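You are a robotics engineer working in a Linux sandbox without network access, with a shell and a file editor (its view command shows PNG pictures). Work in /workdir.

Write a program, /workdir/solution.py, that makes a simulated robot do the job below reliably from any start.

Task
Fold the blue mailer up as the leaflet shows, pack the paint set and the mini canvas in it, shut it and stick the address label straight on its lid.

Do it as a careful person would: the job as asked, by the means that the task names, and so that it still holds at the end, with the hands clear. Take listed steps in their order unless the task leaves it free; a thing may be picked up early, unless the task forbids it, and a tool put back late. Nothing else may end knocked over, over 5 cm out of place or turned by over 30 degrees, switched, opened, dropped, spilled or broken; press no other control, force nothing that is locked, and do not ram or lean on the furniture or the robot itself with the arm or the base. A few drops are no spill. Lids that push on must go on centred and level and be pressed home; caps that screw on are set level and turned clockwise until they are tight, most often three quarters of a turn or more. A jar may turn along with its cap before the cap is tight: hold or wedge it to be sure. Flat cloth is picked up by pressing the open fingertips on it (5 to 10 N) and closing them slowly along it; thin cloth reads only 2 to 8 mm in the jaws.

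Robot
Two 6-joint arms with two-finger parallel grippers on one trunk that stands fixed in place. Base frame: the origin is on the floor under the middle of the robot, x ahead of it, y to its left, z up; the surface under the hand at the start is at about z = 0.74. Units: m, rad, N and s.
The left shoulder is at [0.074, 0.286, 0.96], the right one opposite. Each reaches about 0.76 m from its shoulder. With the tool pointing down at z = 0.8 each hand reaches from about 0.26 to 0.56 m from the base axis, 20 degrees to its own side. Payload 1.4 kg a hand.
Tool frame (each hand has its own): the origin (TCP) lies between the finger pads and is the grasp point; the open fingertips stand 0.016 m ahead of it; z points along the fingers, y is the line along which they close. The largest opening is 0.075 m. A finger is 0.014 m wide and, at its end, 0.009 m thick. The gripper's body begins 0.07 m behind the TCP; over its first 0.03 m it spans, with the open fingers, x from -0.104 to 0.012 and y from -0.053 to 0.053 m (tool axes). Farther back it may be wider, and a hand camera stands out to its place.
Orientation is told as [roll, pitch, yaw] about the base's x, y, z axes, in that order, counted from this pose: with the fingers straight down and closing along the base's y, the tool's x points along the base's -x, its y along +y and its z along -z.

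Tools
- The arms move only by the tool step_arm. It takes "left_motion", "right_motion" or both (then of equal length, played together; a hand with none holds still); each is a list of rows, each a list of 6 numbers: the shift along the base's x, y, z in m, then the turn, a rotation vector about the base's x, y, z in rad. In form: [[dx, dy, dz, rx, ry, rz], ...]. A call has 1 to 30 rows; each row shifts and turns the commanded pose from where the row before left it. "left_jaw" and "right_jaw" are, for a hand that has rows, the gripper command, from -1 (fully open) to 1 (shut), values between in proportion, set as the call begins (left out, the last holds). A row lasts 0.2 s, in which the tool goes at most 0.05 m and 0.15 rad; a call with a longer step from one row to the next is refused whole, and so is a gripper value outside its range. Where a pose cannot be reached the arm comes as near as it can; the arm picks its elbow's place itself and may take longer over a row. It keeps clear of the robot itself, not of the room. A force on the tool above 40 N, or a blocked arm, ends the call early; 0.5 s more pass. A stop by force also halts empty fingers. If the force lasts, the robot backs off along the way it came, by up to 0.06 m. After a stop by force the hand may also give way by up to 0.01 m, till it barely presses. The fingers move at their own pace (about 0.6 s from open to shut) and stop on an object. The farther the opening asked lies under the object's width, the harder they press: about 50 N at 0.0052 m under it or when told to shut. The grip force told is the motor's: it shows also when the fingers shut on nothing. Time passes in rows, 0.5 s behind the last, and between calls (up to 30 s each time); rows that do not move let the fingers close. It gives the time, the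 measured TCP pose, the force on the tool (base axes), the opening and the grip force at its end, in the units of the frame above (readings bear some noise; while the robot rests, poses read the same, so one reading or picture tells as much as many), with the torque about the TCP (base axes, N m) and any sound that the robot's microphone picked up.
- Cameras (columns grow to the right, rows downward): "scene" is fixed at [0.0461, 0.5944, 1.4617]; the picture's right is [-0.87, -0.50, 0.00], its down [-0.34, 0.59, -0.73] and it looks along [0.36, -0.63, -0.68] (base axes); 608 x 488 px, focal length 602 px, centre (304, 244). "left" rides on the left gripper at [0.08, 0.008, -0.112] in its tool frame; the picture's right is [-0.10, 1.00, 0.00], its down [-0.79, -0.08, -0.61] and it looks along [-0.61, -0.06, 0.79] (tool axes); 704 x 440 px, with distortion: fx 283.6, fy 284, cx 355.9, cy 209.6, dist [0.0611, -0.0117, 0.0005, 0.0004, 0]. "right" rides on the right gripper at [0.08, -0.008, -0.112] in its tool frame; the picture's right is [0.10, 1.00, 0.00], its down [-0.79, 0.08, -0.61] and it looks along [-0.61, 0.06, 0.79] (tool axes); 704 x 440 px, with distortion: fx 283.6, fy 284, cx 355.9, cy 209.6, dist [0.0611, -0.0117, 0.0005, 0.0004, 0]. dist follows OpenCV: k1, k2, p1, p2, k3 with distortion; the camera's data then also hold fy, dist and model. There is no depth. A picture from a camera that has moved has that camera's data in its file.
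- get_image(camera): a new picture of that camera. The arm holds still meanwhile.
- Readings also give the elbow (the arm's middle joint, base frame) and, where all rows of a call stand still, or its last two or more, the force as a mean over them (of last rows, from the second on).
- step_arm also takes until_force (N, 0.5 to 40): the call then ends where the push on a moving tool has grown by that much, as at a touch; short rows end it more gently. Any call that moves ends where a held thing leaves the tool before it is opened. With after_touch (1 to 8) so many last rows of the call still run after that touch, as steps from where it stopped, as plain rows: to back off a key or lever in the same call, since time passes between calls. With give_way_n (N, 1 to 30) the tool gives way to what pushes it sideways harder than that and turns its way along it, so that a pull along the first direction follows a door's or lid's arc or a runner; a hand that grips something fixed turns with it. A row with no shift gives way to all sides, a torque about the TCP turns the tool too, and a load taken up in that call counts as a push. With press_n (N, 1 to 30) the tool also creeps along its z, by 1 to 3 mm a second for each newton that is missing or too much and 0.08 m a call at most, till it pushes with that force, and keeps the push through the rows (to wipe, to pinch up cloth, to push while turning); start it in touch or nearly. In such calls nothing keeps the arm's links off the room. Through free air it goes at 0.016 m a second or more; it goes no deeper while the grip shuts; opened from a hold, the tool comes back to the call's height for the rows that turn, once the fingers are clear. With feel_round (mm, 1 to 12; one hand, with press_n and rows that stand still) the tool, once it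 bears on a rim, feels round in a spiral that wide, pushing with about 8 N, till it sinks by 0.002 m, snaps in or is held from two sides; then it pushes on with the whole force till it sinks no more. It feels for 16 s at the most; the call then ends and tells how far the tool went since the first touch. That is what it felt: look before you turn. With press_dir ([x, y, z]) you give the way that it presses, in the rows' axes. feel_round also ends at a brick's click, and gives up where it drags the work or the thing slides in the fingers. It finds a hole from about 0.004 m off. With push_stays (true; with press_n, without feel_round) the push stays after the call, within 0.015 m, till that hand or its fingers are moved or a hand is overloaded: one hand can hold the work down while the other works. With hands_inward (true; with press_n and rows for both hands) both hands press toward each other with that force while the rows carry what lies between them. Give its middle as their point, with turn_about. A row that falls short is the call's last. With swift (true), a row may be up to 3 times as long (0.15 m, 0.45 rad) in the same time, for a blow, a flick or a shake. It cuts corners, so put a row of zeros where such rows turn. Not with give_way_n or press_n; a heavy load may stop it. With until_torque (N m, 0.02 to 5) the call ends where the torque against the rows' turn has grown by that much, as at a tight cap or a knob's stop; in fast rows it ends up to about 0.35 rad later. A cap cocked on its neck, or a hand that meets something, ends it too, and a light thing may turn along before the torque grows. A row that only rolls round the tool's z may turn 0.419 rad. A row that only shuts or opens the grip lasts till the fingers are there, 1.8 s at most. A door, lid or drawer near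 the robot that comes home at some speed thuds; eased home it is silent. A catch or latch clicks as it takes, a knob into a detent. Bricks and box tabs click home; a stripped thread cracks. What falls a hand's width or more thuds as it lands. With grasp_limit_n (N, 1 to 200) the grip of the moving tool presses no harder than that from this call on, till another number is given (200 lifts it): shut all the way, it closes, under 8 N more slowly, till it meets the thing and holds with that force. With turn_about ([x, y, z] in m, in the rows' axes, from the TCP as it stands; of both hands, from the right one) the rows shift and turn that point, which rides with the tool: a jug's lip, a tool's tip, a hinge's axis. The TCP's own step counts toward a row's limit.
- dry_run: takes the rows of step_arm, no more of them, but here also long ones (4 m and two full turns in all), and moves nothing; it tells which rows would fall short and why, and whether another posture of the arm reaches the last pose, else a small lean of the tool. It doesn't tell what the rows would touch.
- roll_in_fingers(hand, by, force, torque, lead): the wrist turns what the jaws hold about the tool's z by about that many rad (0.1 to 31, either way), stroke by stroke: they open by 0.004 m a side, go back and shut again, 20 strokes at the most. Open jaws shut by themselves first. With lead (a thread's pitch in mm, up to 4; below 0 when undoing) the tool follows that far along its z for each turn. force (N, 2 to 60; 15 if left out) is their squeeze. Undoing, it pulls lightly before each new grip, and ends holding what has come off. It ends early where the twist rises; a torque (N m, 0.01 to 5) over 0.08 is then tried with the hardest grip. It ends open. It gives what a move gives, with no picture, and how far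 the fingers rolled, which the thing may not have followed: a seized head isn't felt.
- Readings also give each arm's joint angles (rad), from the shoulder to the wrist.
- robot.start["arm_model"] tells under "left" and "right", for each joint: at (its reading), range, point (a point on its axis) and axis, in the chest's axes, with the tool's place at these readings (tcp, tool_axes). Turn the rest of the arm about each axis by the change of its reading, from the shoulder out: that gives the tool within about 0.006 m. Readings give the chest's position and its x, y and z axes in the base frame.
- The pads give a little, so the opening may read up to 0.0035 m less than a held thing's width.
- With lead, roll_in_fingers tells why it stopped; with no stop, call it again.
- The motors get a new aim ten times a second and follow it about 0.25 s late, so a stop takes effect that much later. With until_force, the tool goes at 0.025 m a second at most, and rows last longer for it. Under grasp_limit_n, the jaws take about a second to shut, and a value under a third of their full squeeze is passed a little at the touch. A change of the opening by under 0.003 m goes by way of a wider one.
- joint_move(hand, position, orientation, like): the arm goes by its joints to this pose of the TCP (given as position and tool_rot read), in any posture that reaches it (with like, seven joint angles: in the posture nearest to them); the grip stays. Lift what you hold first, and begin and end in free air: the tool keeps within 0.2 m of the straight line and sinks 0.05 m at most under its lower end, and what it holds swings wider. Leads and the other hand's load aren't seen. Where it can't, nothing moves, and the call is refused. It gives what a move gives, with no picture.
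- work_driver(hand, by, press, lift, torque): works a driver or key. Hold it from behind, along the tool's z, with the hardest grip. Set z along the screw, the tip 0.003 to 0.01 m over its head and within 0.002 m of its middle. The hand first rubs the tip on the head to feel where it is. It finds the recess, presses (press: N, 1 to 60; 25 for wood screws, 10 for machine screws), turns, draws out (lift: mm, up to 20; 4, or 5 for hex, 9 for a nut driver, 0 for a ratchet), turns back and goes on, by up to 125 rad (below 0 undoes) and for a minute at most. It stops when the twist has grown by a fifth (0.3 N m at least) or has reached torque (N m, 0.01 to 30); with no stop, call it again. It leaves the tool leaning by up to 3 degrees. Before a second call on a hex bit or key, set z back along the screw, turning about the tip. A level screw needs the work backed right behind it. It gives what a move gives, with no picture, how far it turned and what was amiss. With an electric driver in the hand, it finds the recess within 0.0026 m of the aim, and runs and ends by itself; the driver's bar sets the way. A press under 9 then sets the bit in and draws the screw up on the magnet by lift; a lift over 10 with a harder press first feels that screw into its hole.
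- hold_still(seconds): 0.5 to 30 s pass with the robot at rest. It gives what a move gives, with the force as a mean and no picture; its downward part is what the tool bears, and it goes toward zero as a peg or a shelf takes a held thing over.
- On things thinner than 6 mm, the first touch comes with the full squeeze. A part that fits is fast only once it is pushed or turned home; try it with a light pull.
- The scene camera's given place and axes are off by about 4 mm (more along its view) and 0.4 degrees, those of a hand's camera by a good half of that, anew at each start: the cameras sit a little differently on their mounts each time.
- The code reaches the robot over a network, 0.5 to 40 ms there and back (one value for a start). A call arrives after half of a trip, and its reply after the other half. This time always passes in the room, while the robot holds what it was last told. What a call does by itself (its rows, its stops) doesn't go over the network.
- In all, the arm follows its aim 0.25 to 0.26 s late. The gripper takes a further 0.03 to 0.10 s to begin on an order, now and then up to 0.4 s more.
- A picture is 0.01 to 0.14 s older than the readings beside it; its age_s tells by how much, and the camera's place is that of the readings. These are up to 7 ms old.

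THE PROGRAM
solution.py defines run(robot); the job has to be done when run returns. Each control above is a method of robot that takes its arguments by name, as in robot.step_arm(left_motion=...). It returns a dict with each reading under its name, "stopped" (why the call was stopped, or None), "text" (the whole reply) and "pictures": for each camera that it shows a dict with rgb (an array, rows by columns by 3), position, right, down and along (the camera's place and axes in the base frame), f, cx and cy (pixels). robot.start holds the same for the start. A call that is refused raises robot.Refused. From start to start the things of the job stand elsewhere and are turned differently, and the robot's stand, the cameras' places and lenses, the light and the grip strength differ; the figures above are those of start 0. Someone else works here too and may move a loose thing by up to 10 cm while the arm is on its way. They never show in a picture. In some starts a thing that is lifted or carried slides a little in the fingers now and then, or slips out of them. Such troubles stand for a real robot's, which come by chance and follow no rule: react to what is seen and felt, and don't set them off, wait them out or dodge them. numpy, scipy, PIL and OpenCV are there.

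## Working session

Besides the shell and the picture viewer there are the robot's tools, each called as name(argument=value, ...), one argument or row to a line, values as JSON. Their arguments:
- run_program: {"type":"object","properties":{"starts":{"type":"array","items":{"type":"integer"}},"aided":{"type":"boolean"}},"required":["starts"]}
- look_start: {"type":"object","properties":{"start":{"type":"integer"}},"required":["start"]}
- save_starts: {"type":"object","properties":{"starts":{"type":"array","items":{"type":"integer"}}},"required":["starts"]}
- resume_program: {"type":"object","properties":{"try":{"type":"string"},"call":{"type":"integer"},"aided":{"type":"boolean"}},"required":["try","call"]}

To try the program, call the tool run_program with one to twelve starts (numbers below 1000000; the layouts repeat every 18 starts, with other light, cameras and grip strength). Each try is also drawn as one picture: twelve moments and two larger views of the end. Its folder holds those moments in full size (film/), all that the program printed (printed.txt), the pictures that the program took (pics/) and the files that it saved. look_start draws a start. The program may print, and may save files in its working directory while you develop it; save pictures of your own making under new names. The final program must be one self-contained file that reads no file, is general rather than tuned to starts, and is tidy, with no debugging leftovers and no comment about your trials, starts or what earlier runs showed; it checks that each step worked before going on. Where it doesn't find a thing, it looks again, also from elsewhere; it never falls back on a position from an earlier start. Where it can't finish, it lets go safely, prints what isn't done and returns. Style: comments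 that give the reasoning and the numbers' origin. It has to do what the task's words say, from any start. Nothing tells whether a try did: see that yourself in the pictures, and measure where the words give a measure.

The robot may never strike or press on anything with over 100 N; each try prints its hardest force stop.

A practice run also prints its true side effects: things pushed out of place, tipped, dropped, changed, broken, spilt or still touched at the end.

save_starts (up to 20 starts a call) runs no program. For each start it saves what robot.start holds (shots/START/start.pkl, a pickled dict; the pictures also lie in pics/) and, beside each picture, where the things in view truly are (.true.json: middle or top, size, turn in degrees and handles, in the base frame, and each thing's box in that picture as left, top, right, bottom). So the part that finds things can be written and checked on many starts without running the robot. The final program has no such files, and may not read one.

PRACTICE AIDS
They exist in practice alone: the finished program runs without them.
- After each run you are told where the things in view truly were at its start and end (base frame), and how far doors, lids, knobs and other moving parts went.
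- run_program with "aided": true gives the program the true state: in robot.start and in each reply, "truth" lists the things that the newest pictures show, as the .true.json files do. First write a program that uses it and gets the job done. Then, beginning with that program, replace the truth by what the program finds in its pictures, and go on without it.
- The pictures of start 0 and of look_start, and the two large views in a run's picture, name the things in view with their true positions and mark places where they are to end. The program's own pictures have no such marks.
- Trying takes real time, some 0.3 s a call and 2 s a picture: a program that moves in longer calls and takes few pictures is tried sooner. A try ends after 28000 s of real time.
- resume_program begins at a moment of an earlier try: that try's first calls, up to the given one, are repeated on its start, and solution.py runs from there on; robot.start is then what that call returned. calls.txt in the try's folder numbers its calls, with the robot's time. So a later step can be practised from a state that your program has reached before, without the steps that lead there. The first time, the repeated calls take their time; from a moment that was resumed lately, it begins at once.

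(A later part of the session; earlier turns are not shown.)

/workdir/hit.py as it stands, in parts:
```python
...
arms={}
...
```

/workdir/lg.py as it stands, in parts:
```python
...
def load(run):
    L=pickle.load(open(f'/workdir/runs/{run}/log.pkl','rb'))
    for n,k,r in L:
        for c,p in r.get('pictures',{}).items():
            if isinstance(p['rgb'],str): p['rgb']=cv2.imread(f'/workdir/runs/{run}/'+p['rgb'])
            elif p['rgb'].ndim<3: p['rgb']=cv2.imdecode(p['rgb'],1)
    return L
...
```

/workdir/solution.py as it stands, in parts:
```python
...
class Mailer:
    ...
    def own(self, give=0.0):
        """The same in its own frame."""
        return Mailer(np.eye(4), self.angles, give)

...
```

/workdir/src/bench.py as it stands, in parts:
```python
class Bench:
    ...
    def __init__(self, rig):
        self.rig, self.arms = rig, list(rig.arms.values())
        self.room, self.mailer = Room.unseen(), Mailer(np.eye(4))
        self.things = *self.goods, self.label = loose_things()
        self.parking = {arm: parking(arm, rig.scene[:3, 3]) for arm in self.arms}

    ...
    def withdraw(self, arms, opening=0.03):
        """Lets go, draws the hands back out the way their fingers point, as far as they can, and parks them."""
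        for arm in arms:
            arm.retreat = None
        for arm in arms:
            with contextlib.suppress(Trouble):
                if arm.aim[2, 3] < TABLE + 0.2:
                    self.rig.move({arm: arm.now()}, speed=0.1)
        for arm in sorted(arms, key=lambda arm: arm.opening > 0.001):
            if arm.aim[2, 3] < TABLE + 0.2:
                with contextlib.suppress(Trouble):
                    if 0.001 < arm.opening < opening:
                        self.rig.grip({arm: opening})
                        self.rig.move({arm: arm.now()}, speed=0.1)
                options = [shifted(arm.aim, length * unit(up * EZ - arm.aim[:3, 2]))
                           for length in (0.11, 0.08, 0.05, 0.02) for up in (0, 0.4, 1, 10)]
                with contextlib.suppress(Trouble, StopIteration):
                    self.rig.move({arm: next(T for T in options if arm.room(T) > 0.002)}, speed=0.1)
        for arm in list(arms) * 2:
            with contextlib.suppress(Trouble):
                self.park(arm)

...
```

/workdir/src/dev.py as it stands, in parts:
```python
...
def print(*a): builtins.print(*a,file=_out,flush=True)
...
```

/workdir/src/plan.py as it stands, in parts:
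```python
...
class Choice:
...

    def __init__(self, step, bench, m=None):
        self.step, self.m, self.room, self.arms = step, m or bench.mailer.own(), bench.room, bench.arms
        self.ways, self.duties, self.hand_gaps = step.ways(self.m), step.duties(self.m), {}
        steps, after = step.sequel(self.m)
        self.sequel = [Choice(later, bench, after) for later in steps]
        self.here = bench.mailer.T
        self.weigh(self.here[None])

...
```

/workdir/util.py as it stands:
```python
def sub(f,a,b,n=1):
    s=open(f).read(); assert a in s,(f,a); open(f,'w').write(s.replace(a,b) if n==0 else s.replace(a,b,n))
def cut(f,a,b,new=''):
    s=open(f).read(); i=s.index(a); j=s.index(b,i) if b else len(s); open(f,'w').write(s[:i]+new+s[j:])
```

View /workdir/runs/092_start293/film.png

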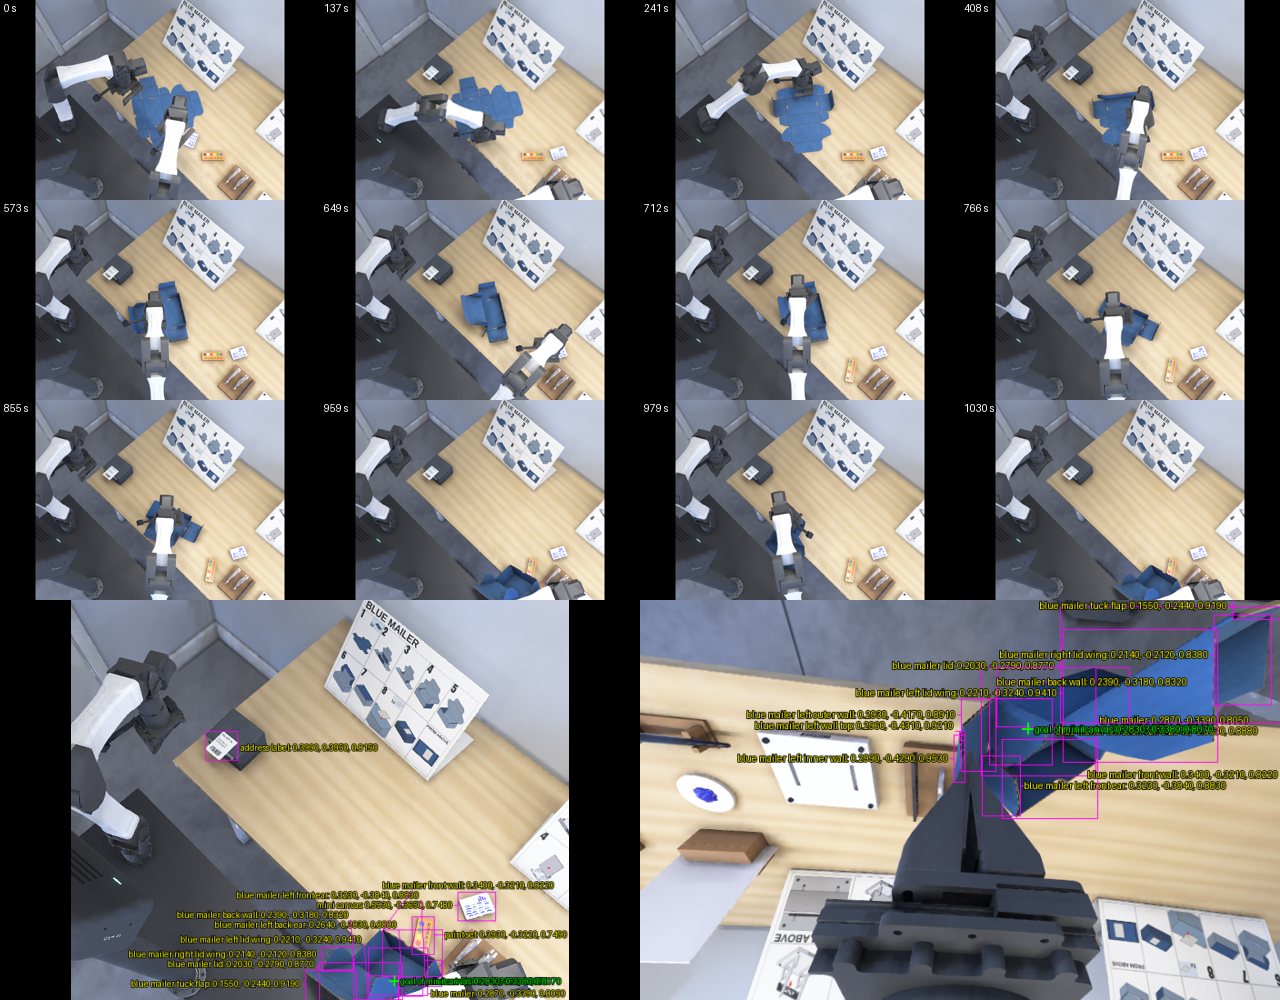

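```bash
cd /workdir && export OMP_NUM_THREADS=1 OPENBLAS_NUM_THREADS=1 && grep -n "0\.001 <\|< 0\.001\|> 0\.001\|opening <\|opening >" src/*.py; cat > t48.py <<'EOF'
import pickle,glob,numpy as np,sys
L=pickle.load(open('runs/092_start293/log.pkl','rb'))
for n,k,r in L:
    if 618<=r.get('n',0)<=650 and 'right_opening' in r:
        print(r['n'],n,r['t'],{a:round(v,2) for a,v in k.items() if 'jaw' in a or 'limit' in a},'R',r['right_opening'],r['right_gripper_force'],np.round(r['right_position'],3),np.round(r['right_ft_force']),'L',r['left_opening'],np.round(r['left_ft_force']),(r.get('stopped') or '')[:30])
# readings with the jaws told to shut
from collections import Counter
for d in sorted(glob.glob('runs/09[12]_*')+glob.glob('runs/088_*')):
    try: L=pickle.load(open(d+'/log.pkl','rb'))
    except Exception as e: continue
    jaw={'left':-1,'right':-1}; C={'left':Counter(),'right':Counter()}
    for n,k,r in L:
        for h in jaw:
            if h+'_jaw' in k: jaw[h]=k[h+'_jaw']
            if jaw[h]>0.995 and h+'_opening' in r and r[h+'_opening']<0.004 and h+'_motion' in k: C[h][round(r[h+'_opening']*1000/0.3)]+=1
    print(d[5:],{h:' '.join(f'{0.3*v:.1f}:{c}' for v,c in sorted(C[h].items())) for h in C})
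EOF
python3 t48.py
```

```text
src/bench.py:136:        if 0.001 < arm.opening < 0.013:
src/bench.py:426:        for arm in sorted(arms, key=lambda arm: arm.opening > 0.001):
src/bench.py:429:                    if 0.001 < arm.opening < opening:
src/fold.py:152:            if width < 0.7 * self.length or (arm.opening > before - 0.003 and arm.squeeze > 7):
src/fold.py:303:        if arm.opening < 0.001:
src/fold.py:404:        if not 0.001 < arm.opening < 0.006:
src/fold.py:521:        if arm.opening < 0.001:
src/pack.py:41:        if not 0.001 < arm.opening < 0.007:
src/plan.py:169:        swept = [state.rims()[np.abs(state.rims() - m.rims()).max(1) > 0.001] for state in step.states(m)]
618 step_arm 909.3 {} R 0.0 39.6 [ 0.245 -0.417  0.985] [1. 0. 0.] L 0.0304 [ 4. -1. -1.] 
621 step_arm 915.8 {} R 0.0 40.3 [ 0.43  -0.066  0.889] [-6. -3. -1.] L 0.0304 [ 3. -0. -1.] 
624 step_arm 918.6 {} R 0.0 39.6 [ 0.43  -0.066  0.889] [-2. -1.  0.] L 0.0304 [ 1. -1. -2.] 
625 step_arm 920.3 {} R 0.0 39.6 [ 0.366 -0.033  0.923] [ 3.  4. -0.] L 0.0304 [ 0.  1. -2.] 
628 step_arm 928.8 {} R 0.0 40.1 [ 0.247 -0.419  0.984] [ 4. -2.  2.] L 0.0304 [ 1.  1. -1.] 
629 step_arm 931.6 {'left_jaw': 1.0} R 0.0 40.4 [ 0.247 -0.419  0.985] [-2.  0. -1.] L 0.0 [-2.  1.  0.] 
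630 step_arm 932.9 {} R 0.0 40.4 [ 0.247 -0.419  0.985] [-1. -0. -0.] L 0.0 [-0. -0.  2.] stopped in row 3 (left hand): 
631 joint_move 933.6 {} R 0.0 40.4 [ 0.247 -0.419  0.985] [-0.  1.  0.] L 0.0 [-1.  0.  0.] 
632 joint_move 934.3 {} R 0.0 39.9 [ 0.247 -0.419  0.985] [ 0.  0. -0.] L 0.0 [-1.  0.  1.] 
633 step_arm 935.1 {} R 0.0 40.9 [ 0.247 -0.419  0.985] [-1.  1. -1.] L 0.0 [-3.  2.  3.] 
634 step_arm 937.0 {} R 0.0 40.0 [ 0.247 -0.419  0.985] [-1. -0. -0.] L 0.0 [ 2. -1. 28.] 
635 step_arm 939.4 {'right_jaw': 0.15} R 0.0321 0.0 [ 0.46  -0.172  0.839] [-4. -2.  2.] L 0.0 [ 2. -0. 27.] 
636 step_arm 940.6 {} R 0.0321 0.1 [ 0.466 -0.168  0.795] [-1. -0.  2.] L 0.0 [ 1.  0. 27.] 
637 step_arm 941.9 {'right_jaw': 1.0, 'grasp_limit_n': 200} R 0.0 40.5 [ 0.466 -0.17   0.794] [-0. -0.  2.] L 0.0 [ 0.  0. 26.] 
638 step_arm 944.1 {} R 0.0 40.7 [ 0.452 -0.132  0.844] [-8. -6. -2.] L 0.0 [ 1. -1. 28.] 
639 hold_still 948.6 {} R 0.0 40.3 [ 0.452 -0.133  0.844] [ 2.  0. -2.] L 0.0 [ 1. -1. 28.] 
640 step_arm 949.4 {} R 0.0 40.3 [ 0.452 -0.134  0.844] [2. 1. 0.] L 0.0 [ 1. -1. 27.] 
641 step_arm 950.3 {} R 0.0 40.7 [ 0.452 -0.135  0.844] [ 3.  0. -1.] L 0.0 [-1.  1. 13.] 
642 step_arm 952.1 {} R 0.0 40.6 [ 0.439 -0.106  0.943] [ -9.  -6. -15.] L 0.0 [-7.  9. 35.] 
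643 step_arm 953.8 {} R 0.0 40.4 [ 0.436 -0.112  0.947] [ 2.  1. -3.] L 0.0 [ 5. -2. -2.] 
644 step_arm 956.2 {} R 0.0 40.7 [ 0.248 -0.419  0.984] [ 4. -1.  2.] L 0.0 [ 0. -1. -1.] 
645 step_arm 959.0 {} R 0.0 40.7 [ 0.247 -0.419  0.984] [2. 0. 1.] L 0.0 [2. 2. 1.] 
648 step_arm 967.2 {} R 0.0 40.4 [ 0.431 -0.069  0.89 ] [-4. -3. -0.] L 0.0 [1. 1. 2.] 
088_start100 {'left': '0.0:34 1.8:8 2.1:14 2.4:2', 'right': '0.0:18 1.5:3 1.8:15 2.1:6 2.4:16 2.7:4 3.0:4'}
088_start105 {'left': '0.0:31 0.3:4 1.5:6 1.8:5 2.1:2 2.4:8 2.7:8 3.0:3 3.3:4', 'right': '0.0:12 0.3:3 1.5:3 1.8:12 2.1:10 2.4:7 2.7:3'}
088_start90 {'left': '0.0:5 0.3:14 1.5:6 2.1:14 2.4:5 3.0:2 3.9:2', 'right': '0.0:21 0.3:4 0.6:7 1.5:4 1.8:7 2.1:30 2.4:9 2.7:2 3.0:2 3.9:1'}
088_start91 {'left': '0.0:37 0.3:4 1.5:6 1.8:3 2.1:8 2.4:4', 'right': '0.0:9 0.3:11 0.9:2 1.2:4 1.5:4 1.8:3 2.1:13 2.4:14 2.7:17'}
088_start92 {'left': '0.0:33 0.3:3 1.5:3 1.8:3 2.1:3 2.4:3', 'right': '0.0:22 1.5:7 1.8:6 2.1:20 2.4:16 2.7:7 3.0:2 3.3:1 3.6:1'}
088_start93 {'left': '0.0:35 1.5:4 1.8:3 2.1:9 2.4:8 3.0:3 3.9:1', 'right': '0.0:15 0.3:4 1.8:15 2.1:3 2.4:10 2.7:12 3.0:2 3.3:1'}
088_start94 {'left': '0.0:19 0.3:16 1.5:3 1.8:2 2.1:14 2.4:8 2.7:4', 'right': '0.0:13 0.3:5 1.5:3 1.8:12 2.1:9 2.4:11 2.7:7 3.0:1 3.3:2 3.6:2'}
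088_start95 {'left': '0.0:21 0.3:10 0.6:5 1.5:10 1.8:4 2.1:8 2.4:11 2.7:4 3.0:4 3.3:3', 'right': '0.0:18 0.3:4 1.5:6 1.8:10 2.1:12 2.4:8 3.0:2'}
088_start96 {'left': '0.0:10 0.3:14 1.5:3 1.8:11 2.1:6 2.4:8', 'right': '0.0:25 1.5:3 1.8:6 2.1:13 2.4:10 2.7:4 3.0:3 3.6:2 3.9:1'}
091_start230 {'left': '0.0:41 0.9:4 1.5:3 1.8:3 2.1:3 2.4:2', 'right': '0.0:17 1.5:1 1.8:15 2.1:12 2.4:13 2.7:17 3.6:1'}
091_start245 {'left': '0.0:4 0.3:32 1.5:6 2.1:4 2.4:7', 'right': '0.0:16 1.2:1 1.8:16 2.1:8 2.4:12 2.7:7 3.0:2 3.3:5 3.6:1'}
091_start247 {'left': '0.0:41 1.5:3 1.8:13 2.1:5 2.4:5 2.7:6 3.0:6 3.9:1', 'right': '0.0:29 0.3:1 1.5:6 1.8:9 2.1:13 2.4:4'}
091_start248 {'left': '0.0:31 0.3:4 1.5:2 1.8:6 2.1:6 2.4:10', 'right': '0.0:17 1.8:18 2.1:8 2.4:15 2.7:7'}
091_start249 {'left': '0.0:20 0.3:24 0.6:4 1.5:3 1.8:9 2.1:17 2.4:3 2.7:7 3.0:2 3.6:2', 'right': '0.0:15 0.3:8 1.5:6 1.8:8 2.1:8 2.4:2'}
091_start266 {'left': '0.0:30 0.3:8 1.5:3 1.8:3', 'right': '0.0:12 1.5:3 1.8:15 2.1:22 2.4:20 2.7:4'}
091_start284 {'left': '0.0:39 0.6:4 1.5:4 1.8:1 2.1:1 2.4:2', 'right': '0.0:11 1.5:6 1.8:9 2.1:21 2.4:15 2.7:6 3.0:2 3.6:2 3.9:2'}
092_start290 {'left': '0.0:13 0.3:11 1.5:9 1.8:4 2.1:6 2.4:2', 'right': '0.0:33 1.5:4 1.8:4 2.1:12 2.4:13 2.7:8 3.0:3 3.3:1 3.9:1'}
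092_start293 {'left': '0.0:23 1.5:6 1.8:4 2.1:3 2.4:11 2.7:9 3.0:3 3.3:1', 'right': '0.0:40 1.5:8 1.8:2 2.1:9 2.4:1'}
```

```bash
cd /workdir && sed -n 130,323p src/pack.py; sed -n 288,312p src/fold.py; sed -n 125,236p src/arm.py
```

```text
        return tool(tip - back * width / 2, -rot(math.radians(tilt) * back) @ cross(m.T[:3, 0], back), flip * back)

    def pinching(self, m, u, flip, tilt, slope, tuck):
        """The hand's pose and opening with the other finger on the flap as well."""
        bent = self.closing(m, slope, tuck)
        chord = (bent.at("lid", u, 203 - self.ON_LID, 0) - bent.at("tuck", u, 203 + self.ON_FLAP, 0)) @ m.T[:3, :3]
        width = np.linalg.norm(chord)
        return self.pushing(m, u, flip, tilt, slope, math.degrees(math.atan2(-chord[2], chord[1])), self.ON_LID, width), width

    def over(self, m):
        first = min(m.slope("lid") - 8, 122)
        return [(first, *(np.interp(first, self.OVER[:, 0], column) for column in self.OVER.T[1:]))] + [
            key for key in self.OVER if key[0] > first + 5]

    def ways(self, m):
        ways = []
        for how in itertools.product((-25, 0, 25), (1, -1), (0, -15, 15)):
            poses = [self.pushing(m, *how, *key) for key in self.over(m)]
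            poses += [self.pinching(m, *how, *key)[0] for key in self.TUCK[1::2]]
            poses += [self.pushing(m, *how, 180, lean, self.ON_LID, width) for lean, width in ((0, 0.075), (self.SQUARE, 0.05))]
            ways.append(Way([poses[0] @ pose([0, 0, -0.07])] + poses + [shifted(poses[-1], 0.05 * EZ)], OPEN_HAND, how,
                            1e-4 * abs(how[2]) + 4e-5 * abs(how[0])))
        return ways

    def run(self, bench, arm, way, holder, hold):
        rig, m, how = bench.rig, bench.mailer, way.how

        def aim(T, slope, reach=self.ON_LID, down=False, more=0):
            """With the push that the lid's crease asks for."""
            lid = self.closing(m, slope)
            normal = lid.way("lid", 0, 0, 1)
            push = crease_moment(0.157, max(13, slope - 90)) / (0.095 - reach / 1000) * (slope > m.slope("lid"))
            push = (push + more) * (EZ / normal[2] if down else normal)
            return arm.loaded(T, push, lid.at("lid", how[0], 203 - reach, 0))

        bench.press(holder, hold, 18)
        bench.travel(arm, m.T @ way.poses[0], 0.075)
        rig.move({arm: [aim(self.pushing(m, *how, *key), key[0], key[2]) for key in self.over(m)]}, speed=0.08)
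        debug_lid(bench, arm, "over")
        T = self.pushing(m, *how, *self.OVER[-1])
        rig.insist(arm, T)
        debug_lid(bench, arm, "insist")
        # Lid and flap push the soft arm about in ways that are hard to foresee, so each aim takes over the last one's lead.
        for slope, tuck in [(136, None)] + self.TUCK:
            lead, (T, width) = (arm.aim - T)[:3, 3], self.pinching(m, *how, slope, tuck)
            rig.move({arm: shifted(T, lead)}, speed=0.06, jaws={arm: width}, grasp_limit_n=40)
            rig.insist(arm, T)
            debug_lid(bench, arm, "tuck", slope, tuck, round(width * 1000), (tip_of(arm.now()) - tip_of(T)) @ m.T[:3, :3] * 1000)
        for slope, opening in ((161, width + 0.012), (165, 0.075)):
            T = self.pushing(m, *how, slope, -8, self.ON_LID, opening)
            rig.move({arm: aim(T, slope, down=True)}, speed=0.06, jaws={arm: opening})
            debug_lid(bench, arm, "open")
        rig.move({arm: aim(self.pushing(m, *how, 181, 0, self.ON_LID), 181, more=6)}, speed=0.05)
        debug_lid(bench, arm, "home")
        # The flap has pushed the front wall out, and only an upright wall holds it down; so that is squeezed back.
        for width in (0.075, 0.056, 0.044, 0.036):
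            T = self.pushing(m, *how, 181, self.SQUARE, self.ON_LID, width)
            rig.move({arm: [aim(T, 181, more=8)] * 2}, speed=0.05, jaws={arm: width}, again=2, grasp_limit_n=12)
            debug_lid(bench, arm, "square")
        # Held shut for a while, the lid's crease gives up a part of its spring.
        rig.wait(25)
        T = self.pushing(m, *how, 181, self.SQUARE, self.ON_LID, 0.05)
        rig.move({arm: [aim(T, 181, more=4)] * 2}, speed=0.05, jaws={arm: 0.05})
        debug_lid(bench, arm, "eased")
        rig.move({arm: [T, m.T @ way.poses[-1]]}, speed=0.1)
        debug_lid(bench, arm, "free")
        bench.let_go(holder)
        bench.mailer = m.shut()
        bench.look(arm, *self.loose, thorough=True)


class StickLabel(Step):
    """Peels the label off its feeder by its free end and lays it on the lid, where the other hand pins it."""
    name = "stick the label on"
    SPOT = np.array([0.018, 0.0015, HEIGHT / 1000])   # as the leaflet draws it
    PINCH, EDGE = -0.024, -0.014   # along the label: the fingertips, and the feeder's edge, where it bends
    # While it is laid, the fingertips' height and how far they fall back, so that the far end stays where it lands.
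    LAY = [(0.075, -0.018), (0.05, -0.018), (0.034, -0.016), (0.02, -0.008), (0.009, -0.002), (0.003, 0)]

    def __init__(self, bench, turn):
        self.bench, self.label = bench, bench.label
        # As the jaws shut they draw the label 0.004 m farther in than they aim.
        self.place = pose(self.SPOT, rot(math.radians(turn) * EZ)) @ pose([0, 0.004, 0])

    def done(self, m, tries):
        return self.label.packed

    def pinching(self, aside, bend, flip):
        """In the label's frame: the hand comes from one side by some degrees and bends the end up by some more."""
        R = rot(-math.radians(bend) * EX)
        return tool(self.EDGE * EY + R @ ((self.PINCH - self.EDGE) * EY), R @ rot(math.radians(aside) * EZ) @ EY, flip * R @ EZ)

    def opening_for(self, bend):
        """Wide enough for the lower finger to pass 0.008 m under the label's end."""
        return 2 * ((self.EDGE + self.label.half[1]) * math.sin(math.radians(bend)) + 0.008)

    def picks(self):
        """For each arm and angle of the hand on the label: the clearance, the grasp and how steep that is."""
        bench, found = self.bench, {}
        bench.note_things(without=self.label)
        for arm, aside, flip, bend in itertools.product(bench.arms, (0, 20, -20, 40, -40), (1, -1), (30, 40, 50, 60)):
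            G = shifted(self.label.T, self.label.height * EZ) @ self.pinching(aside, bend, flip)
            way = Way([G @ pose([0, 0, -0.03]), G, shifted(G, 0.08 * EZ)], hand_shape(self.opening_for(bend)), None)
            # The flatter the hand, the more of the label it gets hold of.
            gap = min(way.clearance(arm, np.eye(4)[None], bench.room, True)[0], GOOD) * (1.3 - 0.01 * bend)
            feeder = box_distance(placed(G, upper(way.shape, 0.02))[:, :3], *self.label.boxes()[0]).min()
            if feeder > 0.008 and gap > found.get((arm, aside, flip), (0.003,))[0]:
                found[arm, aside, flip] = (gap, G, bend)
        bench.note_things()
        return found

    def duties(self, m):
        spot = apply(self.place, 0.012 * EY)
        slants = [(0, 0)] + list(itertools.product(math.degrees(yaw_of(self.place)) + np.arange(0, 181, 45), (15, 30)))
        keys = list(itertools.product([None], slants, range(0, 360, 45)))
        poses = [standing_on(spot, m.leaning(*slant, facing)) for _, slant, facing in keys]
        return [clear_holds(m.shut(), [m.shut()], keys, poses, 0.05)]

    def ways(self, m):
        ways = []
        for ((arm, aside, flip), (gap, *_)), bend in itertools.product(self.picks().items(), (35, 50)):
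            G = self.pinching(aside, bend, flip)
            poses = [self.place @ shifted(G, (up + 0.005 * (bend < 40)) * EZ - back * EY) for up, back in self.LAY]
            away = shifted(poses[-1], -0.035 * self.place[:3, 1] + 0.004 * EZ)
            if m.shut().gap(placed(poses[-1], upper(SHUT_HAND, 0.025))) > 0.002:
                ways.append(Way(poses + [away, shifted(away, 0.05 * EZ)], SHUT_HAND, (aside, flip, bend),
                                max(0, GOOD - gap) / 2 + 5e-5 * abs(aside), only=arm, shared=[slice(-3, None)]))
        return ways

    def run(self, bench, arm, way, holder, hold):
        rig, label, poses = bench.rig, self.label, list(bench.mailer.T @ way.poses)
        bench.park(holder)
        _, G, bend = self.picks()[(arm, *way.how[:2])]
        bench.note_things(without=label)
        bench.travel(arm, shifted(G @ pose([0, 0, -0.03]), 0.03 * EZ), self.opening_for(bend))
        # The close view is a grazing one, so it counts little more than the survey.
        G = between(G, bench.confirm(label, arm) @ G, 0.6)
        # The label's end sticks where it first meets the lower finger, so the hand reaches in farther and gives way.
        deep = G @ pose([0, 0, np.interp(bend, (30, 60), (0.003, 0.007))])
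        debug('   bend', bend)
        rig.move({arm: [G @ pose([0, 0, -0.03]), deep]}, speed=0.05)
        rig.play({arm: [between(deep, G, share) for share in (0, 0, 0.3, 0.7, 1, 1, 1)]}, {arm: 0}, grasp_limit_n=20)
        out = -label.T[:3, 1]
        rig.move({arm: [shifted(G, way * out + up * EZ) for way, up in ((0.005, 0.015), (-0.005, 0.04), (-0.01, 0.08))]},
                 speed=0.04)
        arm.load = np.array([[0, 0, 0.035, 0.01], [0, 0, 0.06, 0.015]])
        bench.travel(arm, poses[0])
        arm.load = arm.load[:0]
        label_note(bench, arm, 'above')
        rig.move({arm: poses[1:-2]}, speed=0.04)
        label_note(bench, arm, 'laid')
        bench.press(holder, hold, 9, first=False)
        label_note(bench, arm, 'pinned')
        rig.move({arm: shifted(arm.aim, 0.003 * EZ)}, jaws={arm: 0.008})
        rig.move({arm: poses[-2]}, speed=0.02)
        label_note(bench, arm, 'back')
        rig.move({arm: poses[-1]}, speed=0.1)
        bench.let_go(holder)
        label_note(bench, arm, 'free')
        bench.look(holder)
        label.packed = bench.find_stuck_label(holder)


class SmoothLabel(Step):
    """Dabs the label down all over."""
    name = "press the label down"

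    def __init__(self, bench):
        self.bench, self.pressed = bench, False

    def done(self, m, tries):
        return self.pressed

    def ways(self, m):
        middle = np.r_[apply(inv(self.bench.mailer.T), self.bench.label.stuck.T[:3, 3])[:2], HEIGHT / 1000]
        # The fingers keep to the lid, whose front edge is 0.046 m from its middle.
        front, back = np.clip(middle[1] + np.array([-0.03, 0.03]), -0.04, 0.042) - middle[1]
        return [Way([with_tip(middle + [0, v, up], m.leaning(*slant, facing)) for v, up in ((0, 0.05), (front, 0), (back, 0))],
                    OPEN_HAND, (slant, facing), 3e-4 * slant[1])
                for slant in [(0, 0)] + list(itertools.product((90, 270), (15, 30))) for facing in (90, 270)]

    def run(self, bench, arm, way, *_):
        rig, (above, first, last) = bench.rig, bench.mailer.T @ way.poses
        bench.travel(arm, above, 0.034)
        for width, shares in ((0.034, np.linspace(0.05, 0.95, 5)), (0.01, np.linspace(0.95, 0.05, 5))):
            dabs = [between(first, last, share) for share in shares]
            rig.move({arm: [P for T in dabs for P in (shifted(T, 0.008 * EZ), shifted(T, -0.002 * EZ),
                                                      *[arm.loaded(T, -6 * EZ)] * 3, shifted(T, 0.008 * EZ))]},
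                     speed=0.05, jaws={arm: width})
        rig.move({arm: above}, speed=0.15)
        self.pressed = True
        label_note(bench, arm, 'smooth')
        bench.look(arm, "lid")
        bench.label.packed = bench.find_stuck_label(arm)
            push = 0.65 * (crease_moment(0.17, angle) + twist) / wall
            push = push * EZ / normal[2] if straight_down else push * normal - 4 * now.way("back", 0, 1, 0)
            return arm.loaded(self.on_lid(m, angle, u, *how), push, now.at("lid", u, 108.2), 0.7 * twist * now.way("lid", -1, 0, 0))

        bench.press(holder, hold, 21)
        bench.travel(arm, m.T @ way.poses[0], self.opening if self.begun(m) else 0.032)
        rig.move({arm: m.T @ way.poses[1]}, speed=0.05)
        rig.grip({arm: 0}, grasp_limit_n=200)
        if not self.begun(m):
            rig.move({arm: [on_flap(*key) for key in self.LIFT]}, speed=0.1)
            # The grip is changed where wall and lid stay by themselves, or a fingertip would catch in the flap's crease.
            rig.move({arm: [on_flap(60, 8), on_flap(38, 18)]}, speed=0.1)
            rig.grip({arm: 0.04})
            rig.move({arm: self.on_lid(m, 38, u, *how)}, speed=0.06)
            rig.grip({arm: 0})
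        if arm.opening < 0.001:
            raise Trouble("the jaws missed the lid")
        angle = 122
        rig.move({arm: [aim(a) for a in (55, 70, 85, 100, 112, angle) if a > m.angles["back"]]}, speed=0.06)
        for _ in range(4):
            if wall_angle() < self.FREE - 2:
                angle = min(angle + 0.9 * (self.FREE - wall_angle()), 145)
                rig.move({arm: [aim(angle)] * 2}, speed=0.06)
        rig.move({arm: aim(self.FREE + 2, straight_down=True)}, speed=0.06)
        bench.let_go(holder)
        first = 0
        while first < count:
            last = min(first + 24, count)
            ahead = {arm: commands[arm][first:last] for arm in paths}
            # After a stop the first step may be a long one.
            lead = math.ceil(max(rows_between(arm.command, ahead[arm][0], 1) for arm in paths) / 1.05)
            arguments = {arm.hand + "_jaw": jaw(w) for arm, w in (jaws or {}).items()}
            for arm in paths:
                poses = [between(arm.command, ahead[arm][0], k / lead) for k in range(lead)] or [arm.command]
                poses += ahead[arm]
                arguments[arm.hand + "_motion"] = [
                    np.r_[B[:3, 3] - A[:3, 3], rotvec(B[:3, :3] @ A[:3, :3].T)].tolist() for A, B in zip(poses, poses[1:])]
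            try:
                reply = self.take(self.robot.step_arm(**arguments, **options))
            except self.robot.Refused as refusal:
                raise Trouble(str(refusal)) from None
            for arm in paths:
                arm.command, arm.aim = commands[arm][last - 1], paths[arm][last - 1]
            stop = reply["stopped"]
            if stop:
                pushes = self.after_stop(paths)
                if "left the tool" not in stop:
                    debug('  stop', again, stop[:75])
                    again -= 1
                    if again < 0 or max(np.linalg.norm(arm.force) for arm in paths) > 15:
                        raise Trouble(stop)
                if pushes:
                    self.play(pushes)
                last = first + max(0, int(re.search(r"row (\d+)", stop)[1]) - max(lead, 1))
            elif "out of reach" in reply["text"]:
                for arm in paths:
                    self.anchor(arm)
                raise Trouble(next(line for line in reply["text"].splitlines() if "out of reach" in line))
            first = last

    def move(self, goals, speed=0.2, jaws=None, **options):
        """Straight through each hand's list of poses; both hands keep in step."""
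        goals = {a: g if isinstance(g, list) else [g] for a, g in goals.items()}
        paths = {arm: [] for arm in goals}
        last = {arm: arm.aim for arm in goals}
        for k in range(max(len(g) for g in goals.values())):
            ends = {arm: g[min(k, len(g) - 1)] for arm, g in goals.items()}
            count = max(1, math.ceil(max(rows_between(last[arm], ends[arm], speed) for arm in goals)))
            for arm in goals:
                paths[arm] += [between(last[arm], ends[arm], (i + 1) / count) for i in range(count)]
            last = ends
        self.play(paths, jaws, **options)

    def grip(self, widths, **options):
        self.play({arm: [arm.aim] * 3 for arm in widths}, widths, **options)

    def wait(self, seconds):
        parts = math.ceil(seconds / 30)
        for _ in range(parts):
            if self.take(self.robot.hold_still(seconds=seconds / parts))["stopped"] and (pushes := self.after_stop(())):
                self.play(pushes)

    def after_stop(self, moving):
        """A stop drops the commands of both hands. Gives the rows with which a holding hand takes its push up again."""
        pushes = {arm: [arm.aim] * 2 for arm in self.arms.values() if arm.retreat and arm not in moving}
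        for arm in self.arms.values():
            self.anchor(arm)
        return pushes

    def anchor(self, arm):
        """Makes the command known again by sending the arm to where it is."""
        arm.command, arm.aim = arm.reading, arm.now()
        angles = Rotation.from_matrix(arm.command[:3, :3] @ DOWN).as_euler("xyz")
        with contextlib.suppress(self.robot.Refused):
            self.take(self.robot.joint_move(hand=arm.hand, position=arm.command[:3, 3].tolist(),
                                            orientation=angles.tolist(), like=np.insert(arm.q, 2, 0).tolist()))

    def settle(self, arm):
        """In free air the hand follows its command; if it hasn't, the robot has cut the command short unannounced."""
        if np.linalg.norm(arm.reading[:3, 3] - arm.command[:3, 3]) > 0.008:
            debug('settle', (arm.reading - arm.command)[:3, 3] * 1000)
            aim = arm.aim
            self.anchor(arm)
            self.move({arm: aim}, speed=0.1)

    def insist(self, arm, T):
        """Under load the soft joints leave the fingertips short of T, so the aim is moved on by what is missing."""
        for _ in range(2):
            missing = tip_of(T) - tip_of(arm.now())
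            if np.linalg.norm(missing) > 0.002:
                self.move({arm: shifted(arm.aim, np.clip(missing, -0.008, 0.008))}, speed=0.05)

    def look(self, name):
        """A picture with the calibrated pose of its camera."""
        camera = Camera(self.robot.get_image(camera=name)["pictures"][name])
        if name in self.arms:
            arm = self.arms[name]
            camera.arm, camera.q, camera.reading = arm, arm.q, arm.reading
            camera.T = arm.now() @ arm.lens()
        else:
            camera.T = self.scene
        for arm in self.arms.values():
            parts = [placed(arm.now(), part) for part in hand_parts(arm.opening)]
            for part in parts[:3] if arm is camera.arm else parts + [arm.kin.shape(arm.now(), SHUT_HAND)[-6:]]:
                camera.hide(part)
        return camera


def jaw(width):
    return float(np.clip(1 - 2 * width / 0.075, -1, 1))


def rows_between(A, B, speed):
    """Rows from A to B; a row lasts 0.2 s and may hold 0.05 m and 0.15 rad."""
    shift = np.linalg.norm(B[:3, 3] - A[:3, 3])
    turn = np.linalg.norm(rotvec(B[:3, :3] @ A[:3, :3].T))
    return max(shift / min(0.2 * speed, 0.045), turn / min(0.135, 2 * speed))
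```

```bash
cd /workdir && export OMP_NUM_THREADS=1 OPENBLAS_NUM_THREADS=1 && python3 - <<'EOF'
from util import sub
sub('src/bench.py','''        """Lets go, draws the hands back out the way their fingers point, as far as they can, and parks them."""
''','''        """Lets go, draws the hands back out the way their fingers point, as far as they can, and parks them.

        The first arm is the one that has been working. It opens in any case: soft pads can read shut on card.
        """
''',1)
sub('src/bench.py','''                    if 0.001 < arm.opening < opening:
''','''                    if arm.opening < opening and (arm is arms[0] or arm.opening > 0.001):
''',1)
sub('src/plan.py','''    def __init__(self, step, bench, m=None):
        self.step, self.m, self.room, self.arms = step, m or bench.mailer.own(), bench.room, bench.arms
''','''    def __init__(self, step, bench, m):
        self.step, self.m, self.room, self.arms = step, m, bench.room, bench.arms
''',1)
EOF
grep -n "Choice(" src/*.py; python3 final.py && python3 lint.py; awk 'length>130' solution.py | wc -l; grep -n "debug\|pickle\|open(" solution.py | head; diff old/final_090.py solution.py; cp solution.py old/final_093.py; rm -rf old/src_093; cp -r src old/src_093; python3 -c "import solution"; free -m
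```

```text
src/bench.py:190:            choices = [Choice(step, self, self.mailer.own(give)) for step in steps]
src/plan.py:160:        self.sequel = [Choice(later, bench, after) for later in steps]
3179 lines
attrs never read set()
unused top ['run', '_']
1574 ways unused set() args {'m'}
1577 duties unused set() args {'m'}
2605 done unused set() args {'tries'}
2832 done unused set() args {'tries'}
2890 done unused set() args {'tries', 'm'}
2929 done unused set() args {'tries'}
3027 done unused set() args {'tries', 'm'}
3107 done unused set() args {'tries', 'm'}
undefined []
long lines 0 132
['        print("; ".join(faults(bench)) or "The mailer is folded, packed, shut and labelled.")', '        print(f"Stopped because {trouble}. Not done: {\', \'.join(names)}.")']
2
1052,1053c1052,1053
<     def __init__(self, T, angles=None):
<         self.T = T
---
>     def __init__(self, T, angles=None, give=0.0):
>         self.T, self.give = T, give   # give: how far a hand may push the panels aside
1058c1058
<         return Mailer(self.T, self.angles | angles)
---
>         return Mailer(self.T, self.angles | angles, self.give)
1066c1066
<     def own(self):
---
>     def own(self, give=0.0):
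1068c1068
<         return Mailer(np.eye(4), self.angles)
---
>         return Mailer(np.eye(4), self.angles, give)
1106c1106,1107
<                 gaps.append((np.hypot(beside, p[..., 2] - CARD / 2) - CARD / 2 - balls[..., 3]).min(-1))
---
>                 thick = CARD / 2 - self.give * (name != "floor")
>                 gaps.append((np.hypot(beside, p[..., 2] - CARD / 2) - thick - balls[..., 3]).min(-1))
1508,1513c1509,1515
<         """Strikes out low patches round a thing where its latest pictures show the table, or the thing itself."""
<         cells = self.cells()
<         beyond = (np.abs(apply(inv(thing.T), cells)) - thing.half)[..., :2].max(-1)
<         wood = (camera.shows("wood") for camera in thing.pictures)
<         bare = mosaic(thing.pictures, wood, self.CELL, self.CORNER[:2], self.SHAPE, TABLE)
<         self.heights[(self.heights < 0.12) & ((beyond < 0.012) | (beyond < 0.1) & (bare > 0.5))] = 0
---
>         """Strikes out patches round a thing where its latest pictures show the table, or the thing itself."""
>         beyond = (np.abs(apply(inv(thing.T), self.cells())) - thing.half)[..., :2].max(-1)
>         wood = [camera.shows("wood") for camera in thing.pictures]
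>         bare, open_above = (mosaic(thing.pictures, wood, self.CELL, self.CORNER[:2], self.SHAPE, TABLE + z) > 0.5
>                             for z in (0, 0.04))
>         # The table also shows under a leaning leaflet, so what was mapped as tall takes more to strike out.
>         self.heights[(beyond < 0.012) | (beyond < 0.13) & bare & (open_above | (self.heights < 0.12))] = 0
1590,1591c1592,1593
<     def __init__(self, step, bench, m=None):
<         self.step, self.m, self.room, self.arms = step, m or bench.mailer.own(), bench.room, bench.arms
---
>     def __init__(self, step, bench, m):
>         self.step, self.m, self.room, self.arms = step, m, bench.room, bench.arms
1961,1962c1963,1965
<         for attempt in range(8):
<             choices = [Choice(step, self) for step in steps]
---
>         give = 0.0
>         for attempt in range(10):
>             choices = [Choice(step, self, self.mailer.own(give)) for step in steps]
1988c1991,1998
<                 raise Trouble("there is no room to " + steps[0].name)
---
>                 if give > 0.01:
>                     raise Trouble("there is no room to " + steps[0].name)
>                 # A flap that seems to bar every way may have been misjudged; if not, it yields to a hand that brushes it.
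>                 if not give:
>                     self.view(self.rig.right, [], [])
>                     self.look(self.rig.right, thorough=True)
>                 give += 0.004
>                 continue
2137a2148,2159
>     def inspect(self, thing):
>         """Shadows can hem a thing in on the map; this looks at its place from above, and from two sides."""
>         arm = self.rig.left if thing.T[1, 3] > 0 else self.rig.right
>         self.park()
>         for yaw in (-40, 40):
>             poses = [pose([min(thing.T[0, 3], 0.44) - back, thing.T[1, 3] * share, z], attitude(arm, yaw))
>                      for z, back, share in itertools.product((0.94, 1.0), (0, 0.05, 0.1), (1, 0.85))]
>             with contextlib.suppress(Trouble, StopIteration):
>                 self.travel(arm, next(T for T in poses if arm.room(T) > 0.012 and self.clear(arm, [T], OPEN_HAND)[0] > 0.02))
>                 thing.pictures.append(self.rig.look(arm.hand))
>         self.room.review(thing)
> 
2142c2164
<                 self.room.review(thing)
---
>                 self.inspect(thing)
2164c2186,2189
<         """Lets go, draws the hands back out the way their fingers point, as far as they can, and parks them."""
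---
>         """Lets go, draws the hands back out the way their fingers point, as far as they can, and parks them.
> 
>         The first arm is the one that has been working. It opens in any case: soft pads can read shut on card.
>         """
2174c2199
<                     if 0.001 < arm.opening < opening:
---
>                     if arm.opening < opening and (arm is arms[0] or arm.opening > 0.001):
2596a2622,2623
>         # A wall that leans inward is drawn upright by its ear.
>         drawn, held = m.folded({self.wall: min(m.angles[self.wall], 90.5)}), [self.ear, (self.opposite, self.side)]
2603c2630
<             gap = min(m.gap(coming, [self.ear]).min(), m.gap(turning, [self.ear, (self.opposite, self.side)]).min() + 0.004)
---
>             gap = min(m.gap(coming, [self.ear]).min(), drawn.gap(turning, held).min() + 0.004)
               total        used        free      shared  buff/cache   available
Mem:            3987         413        3345          13         479        3573
Swap:              0           0           0
```

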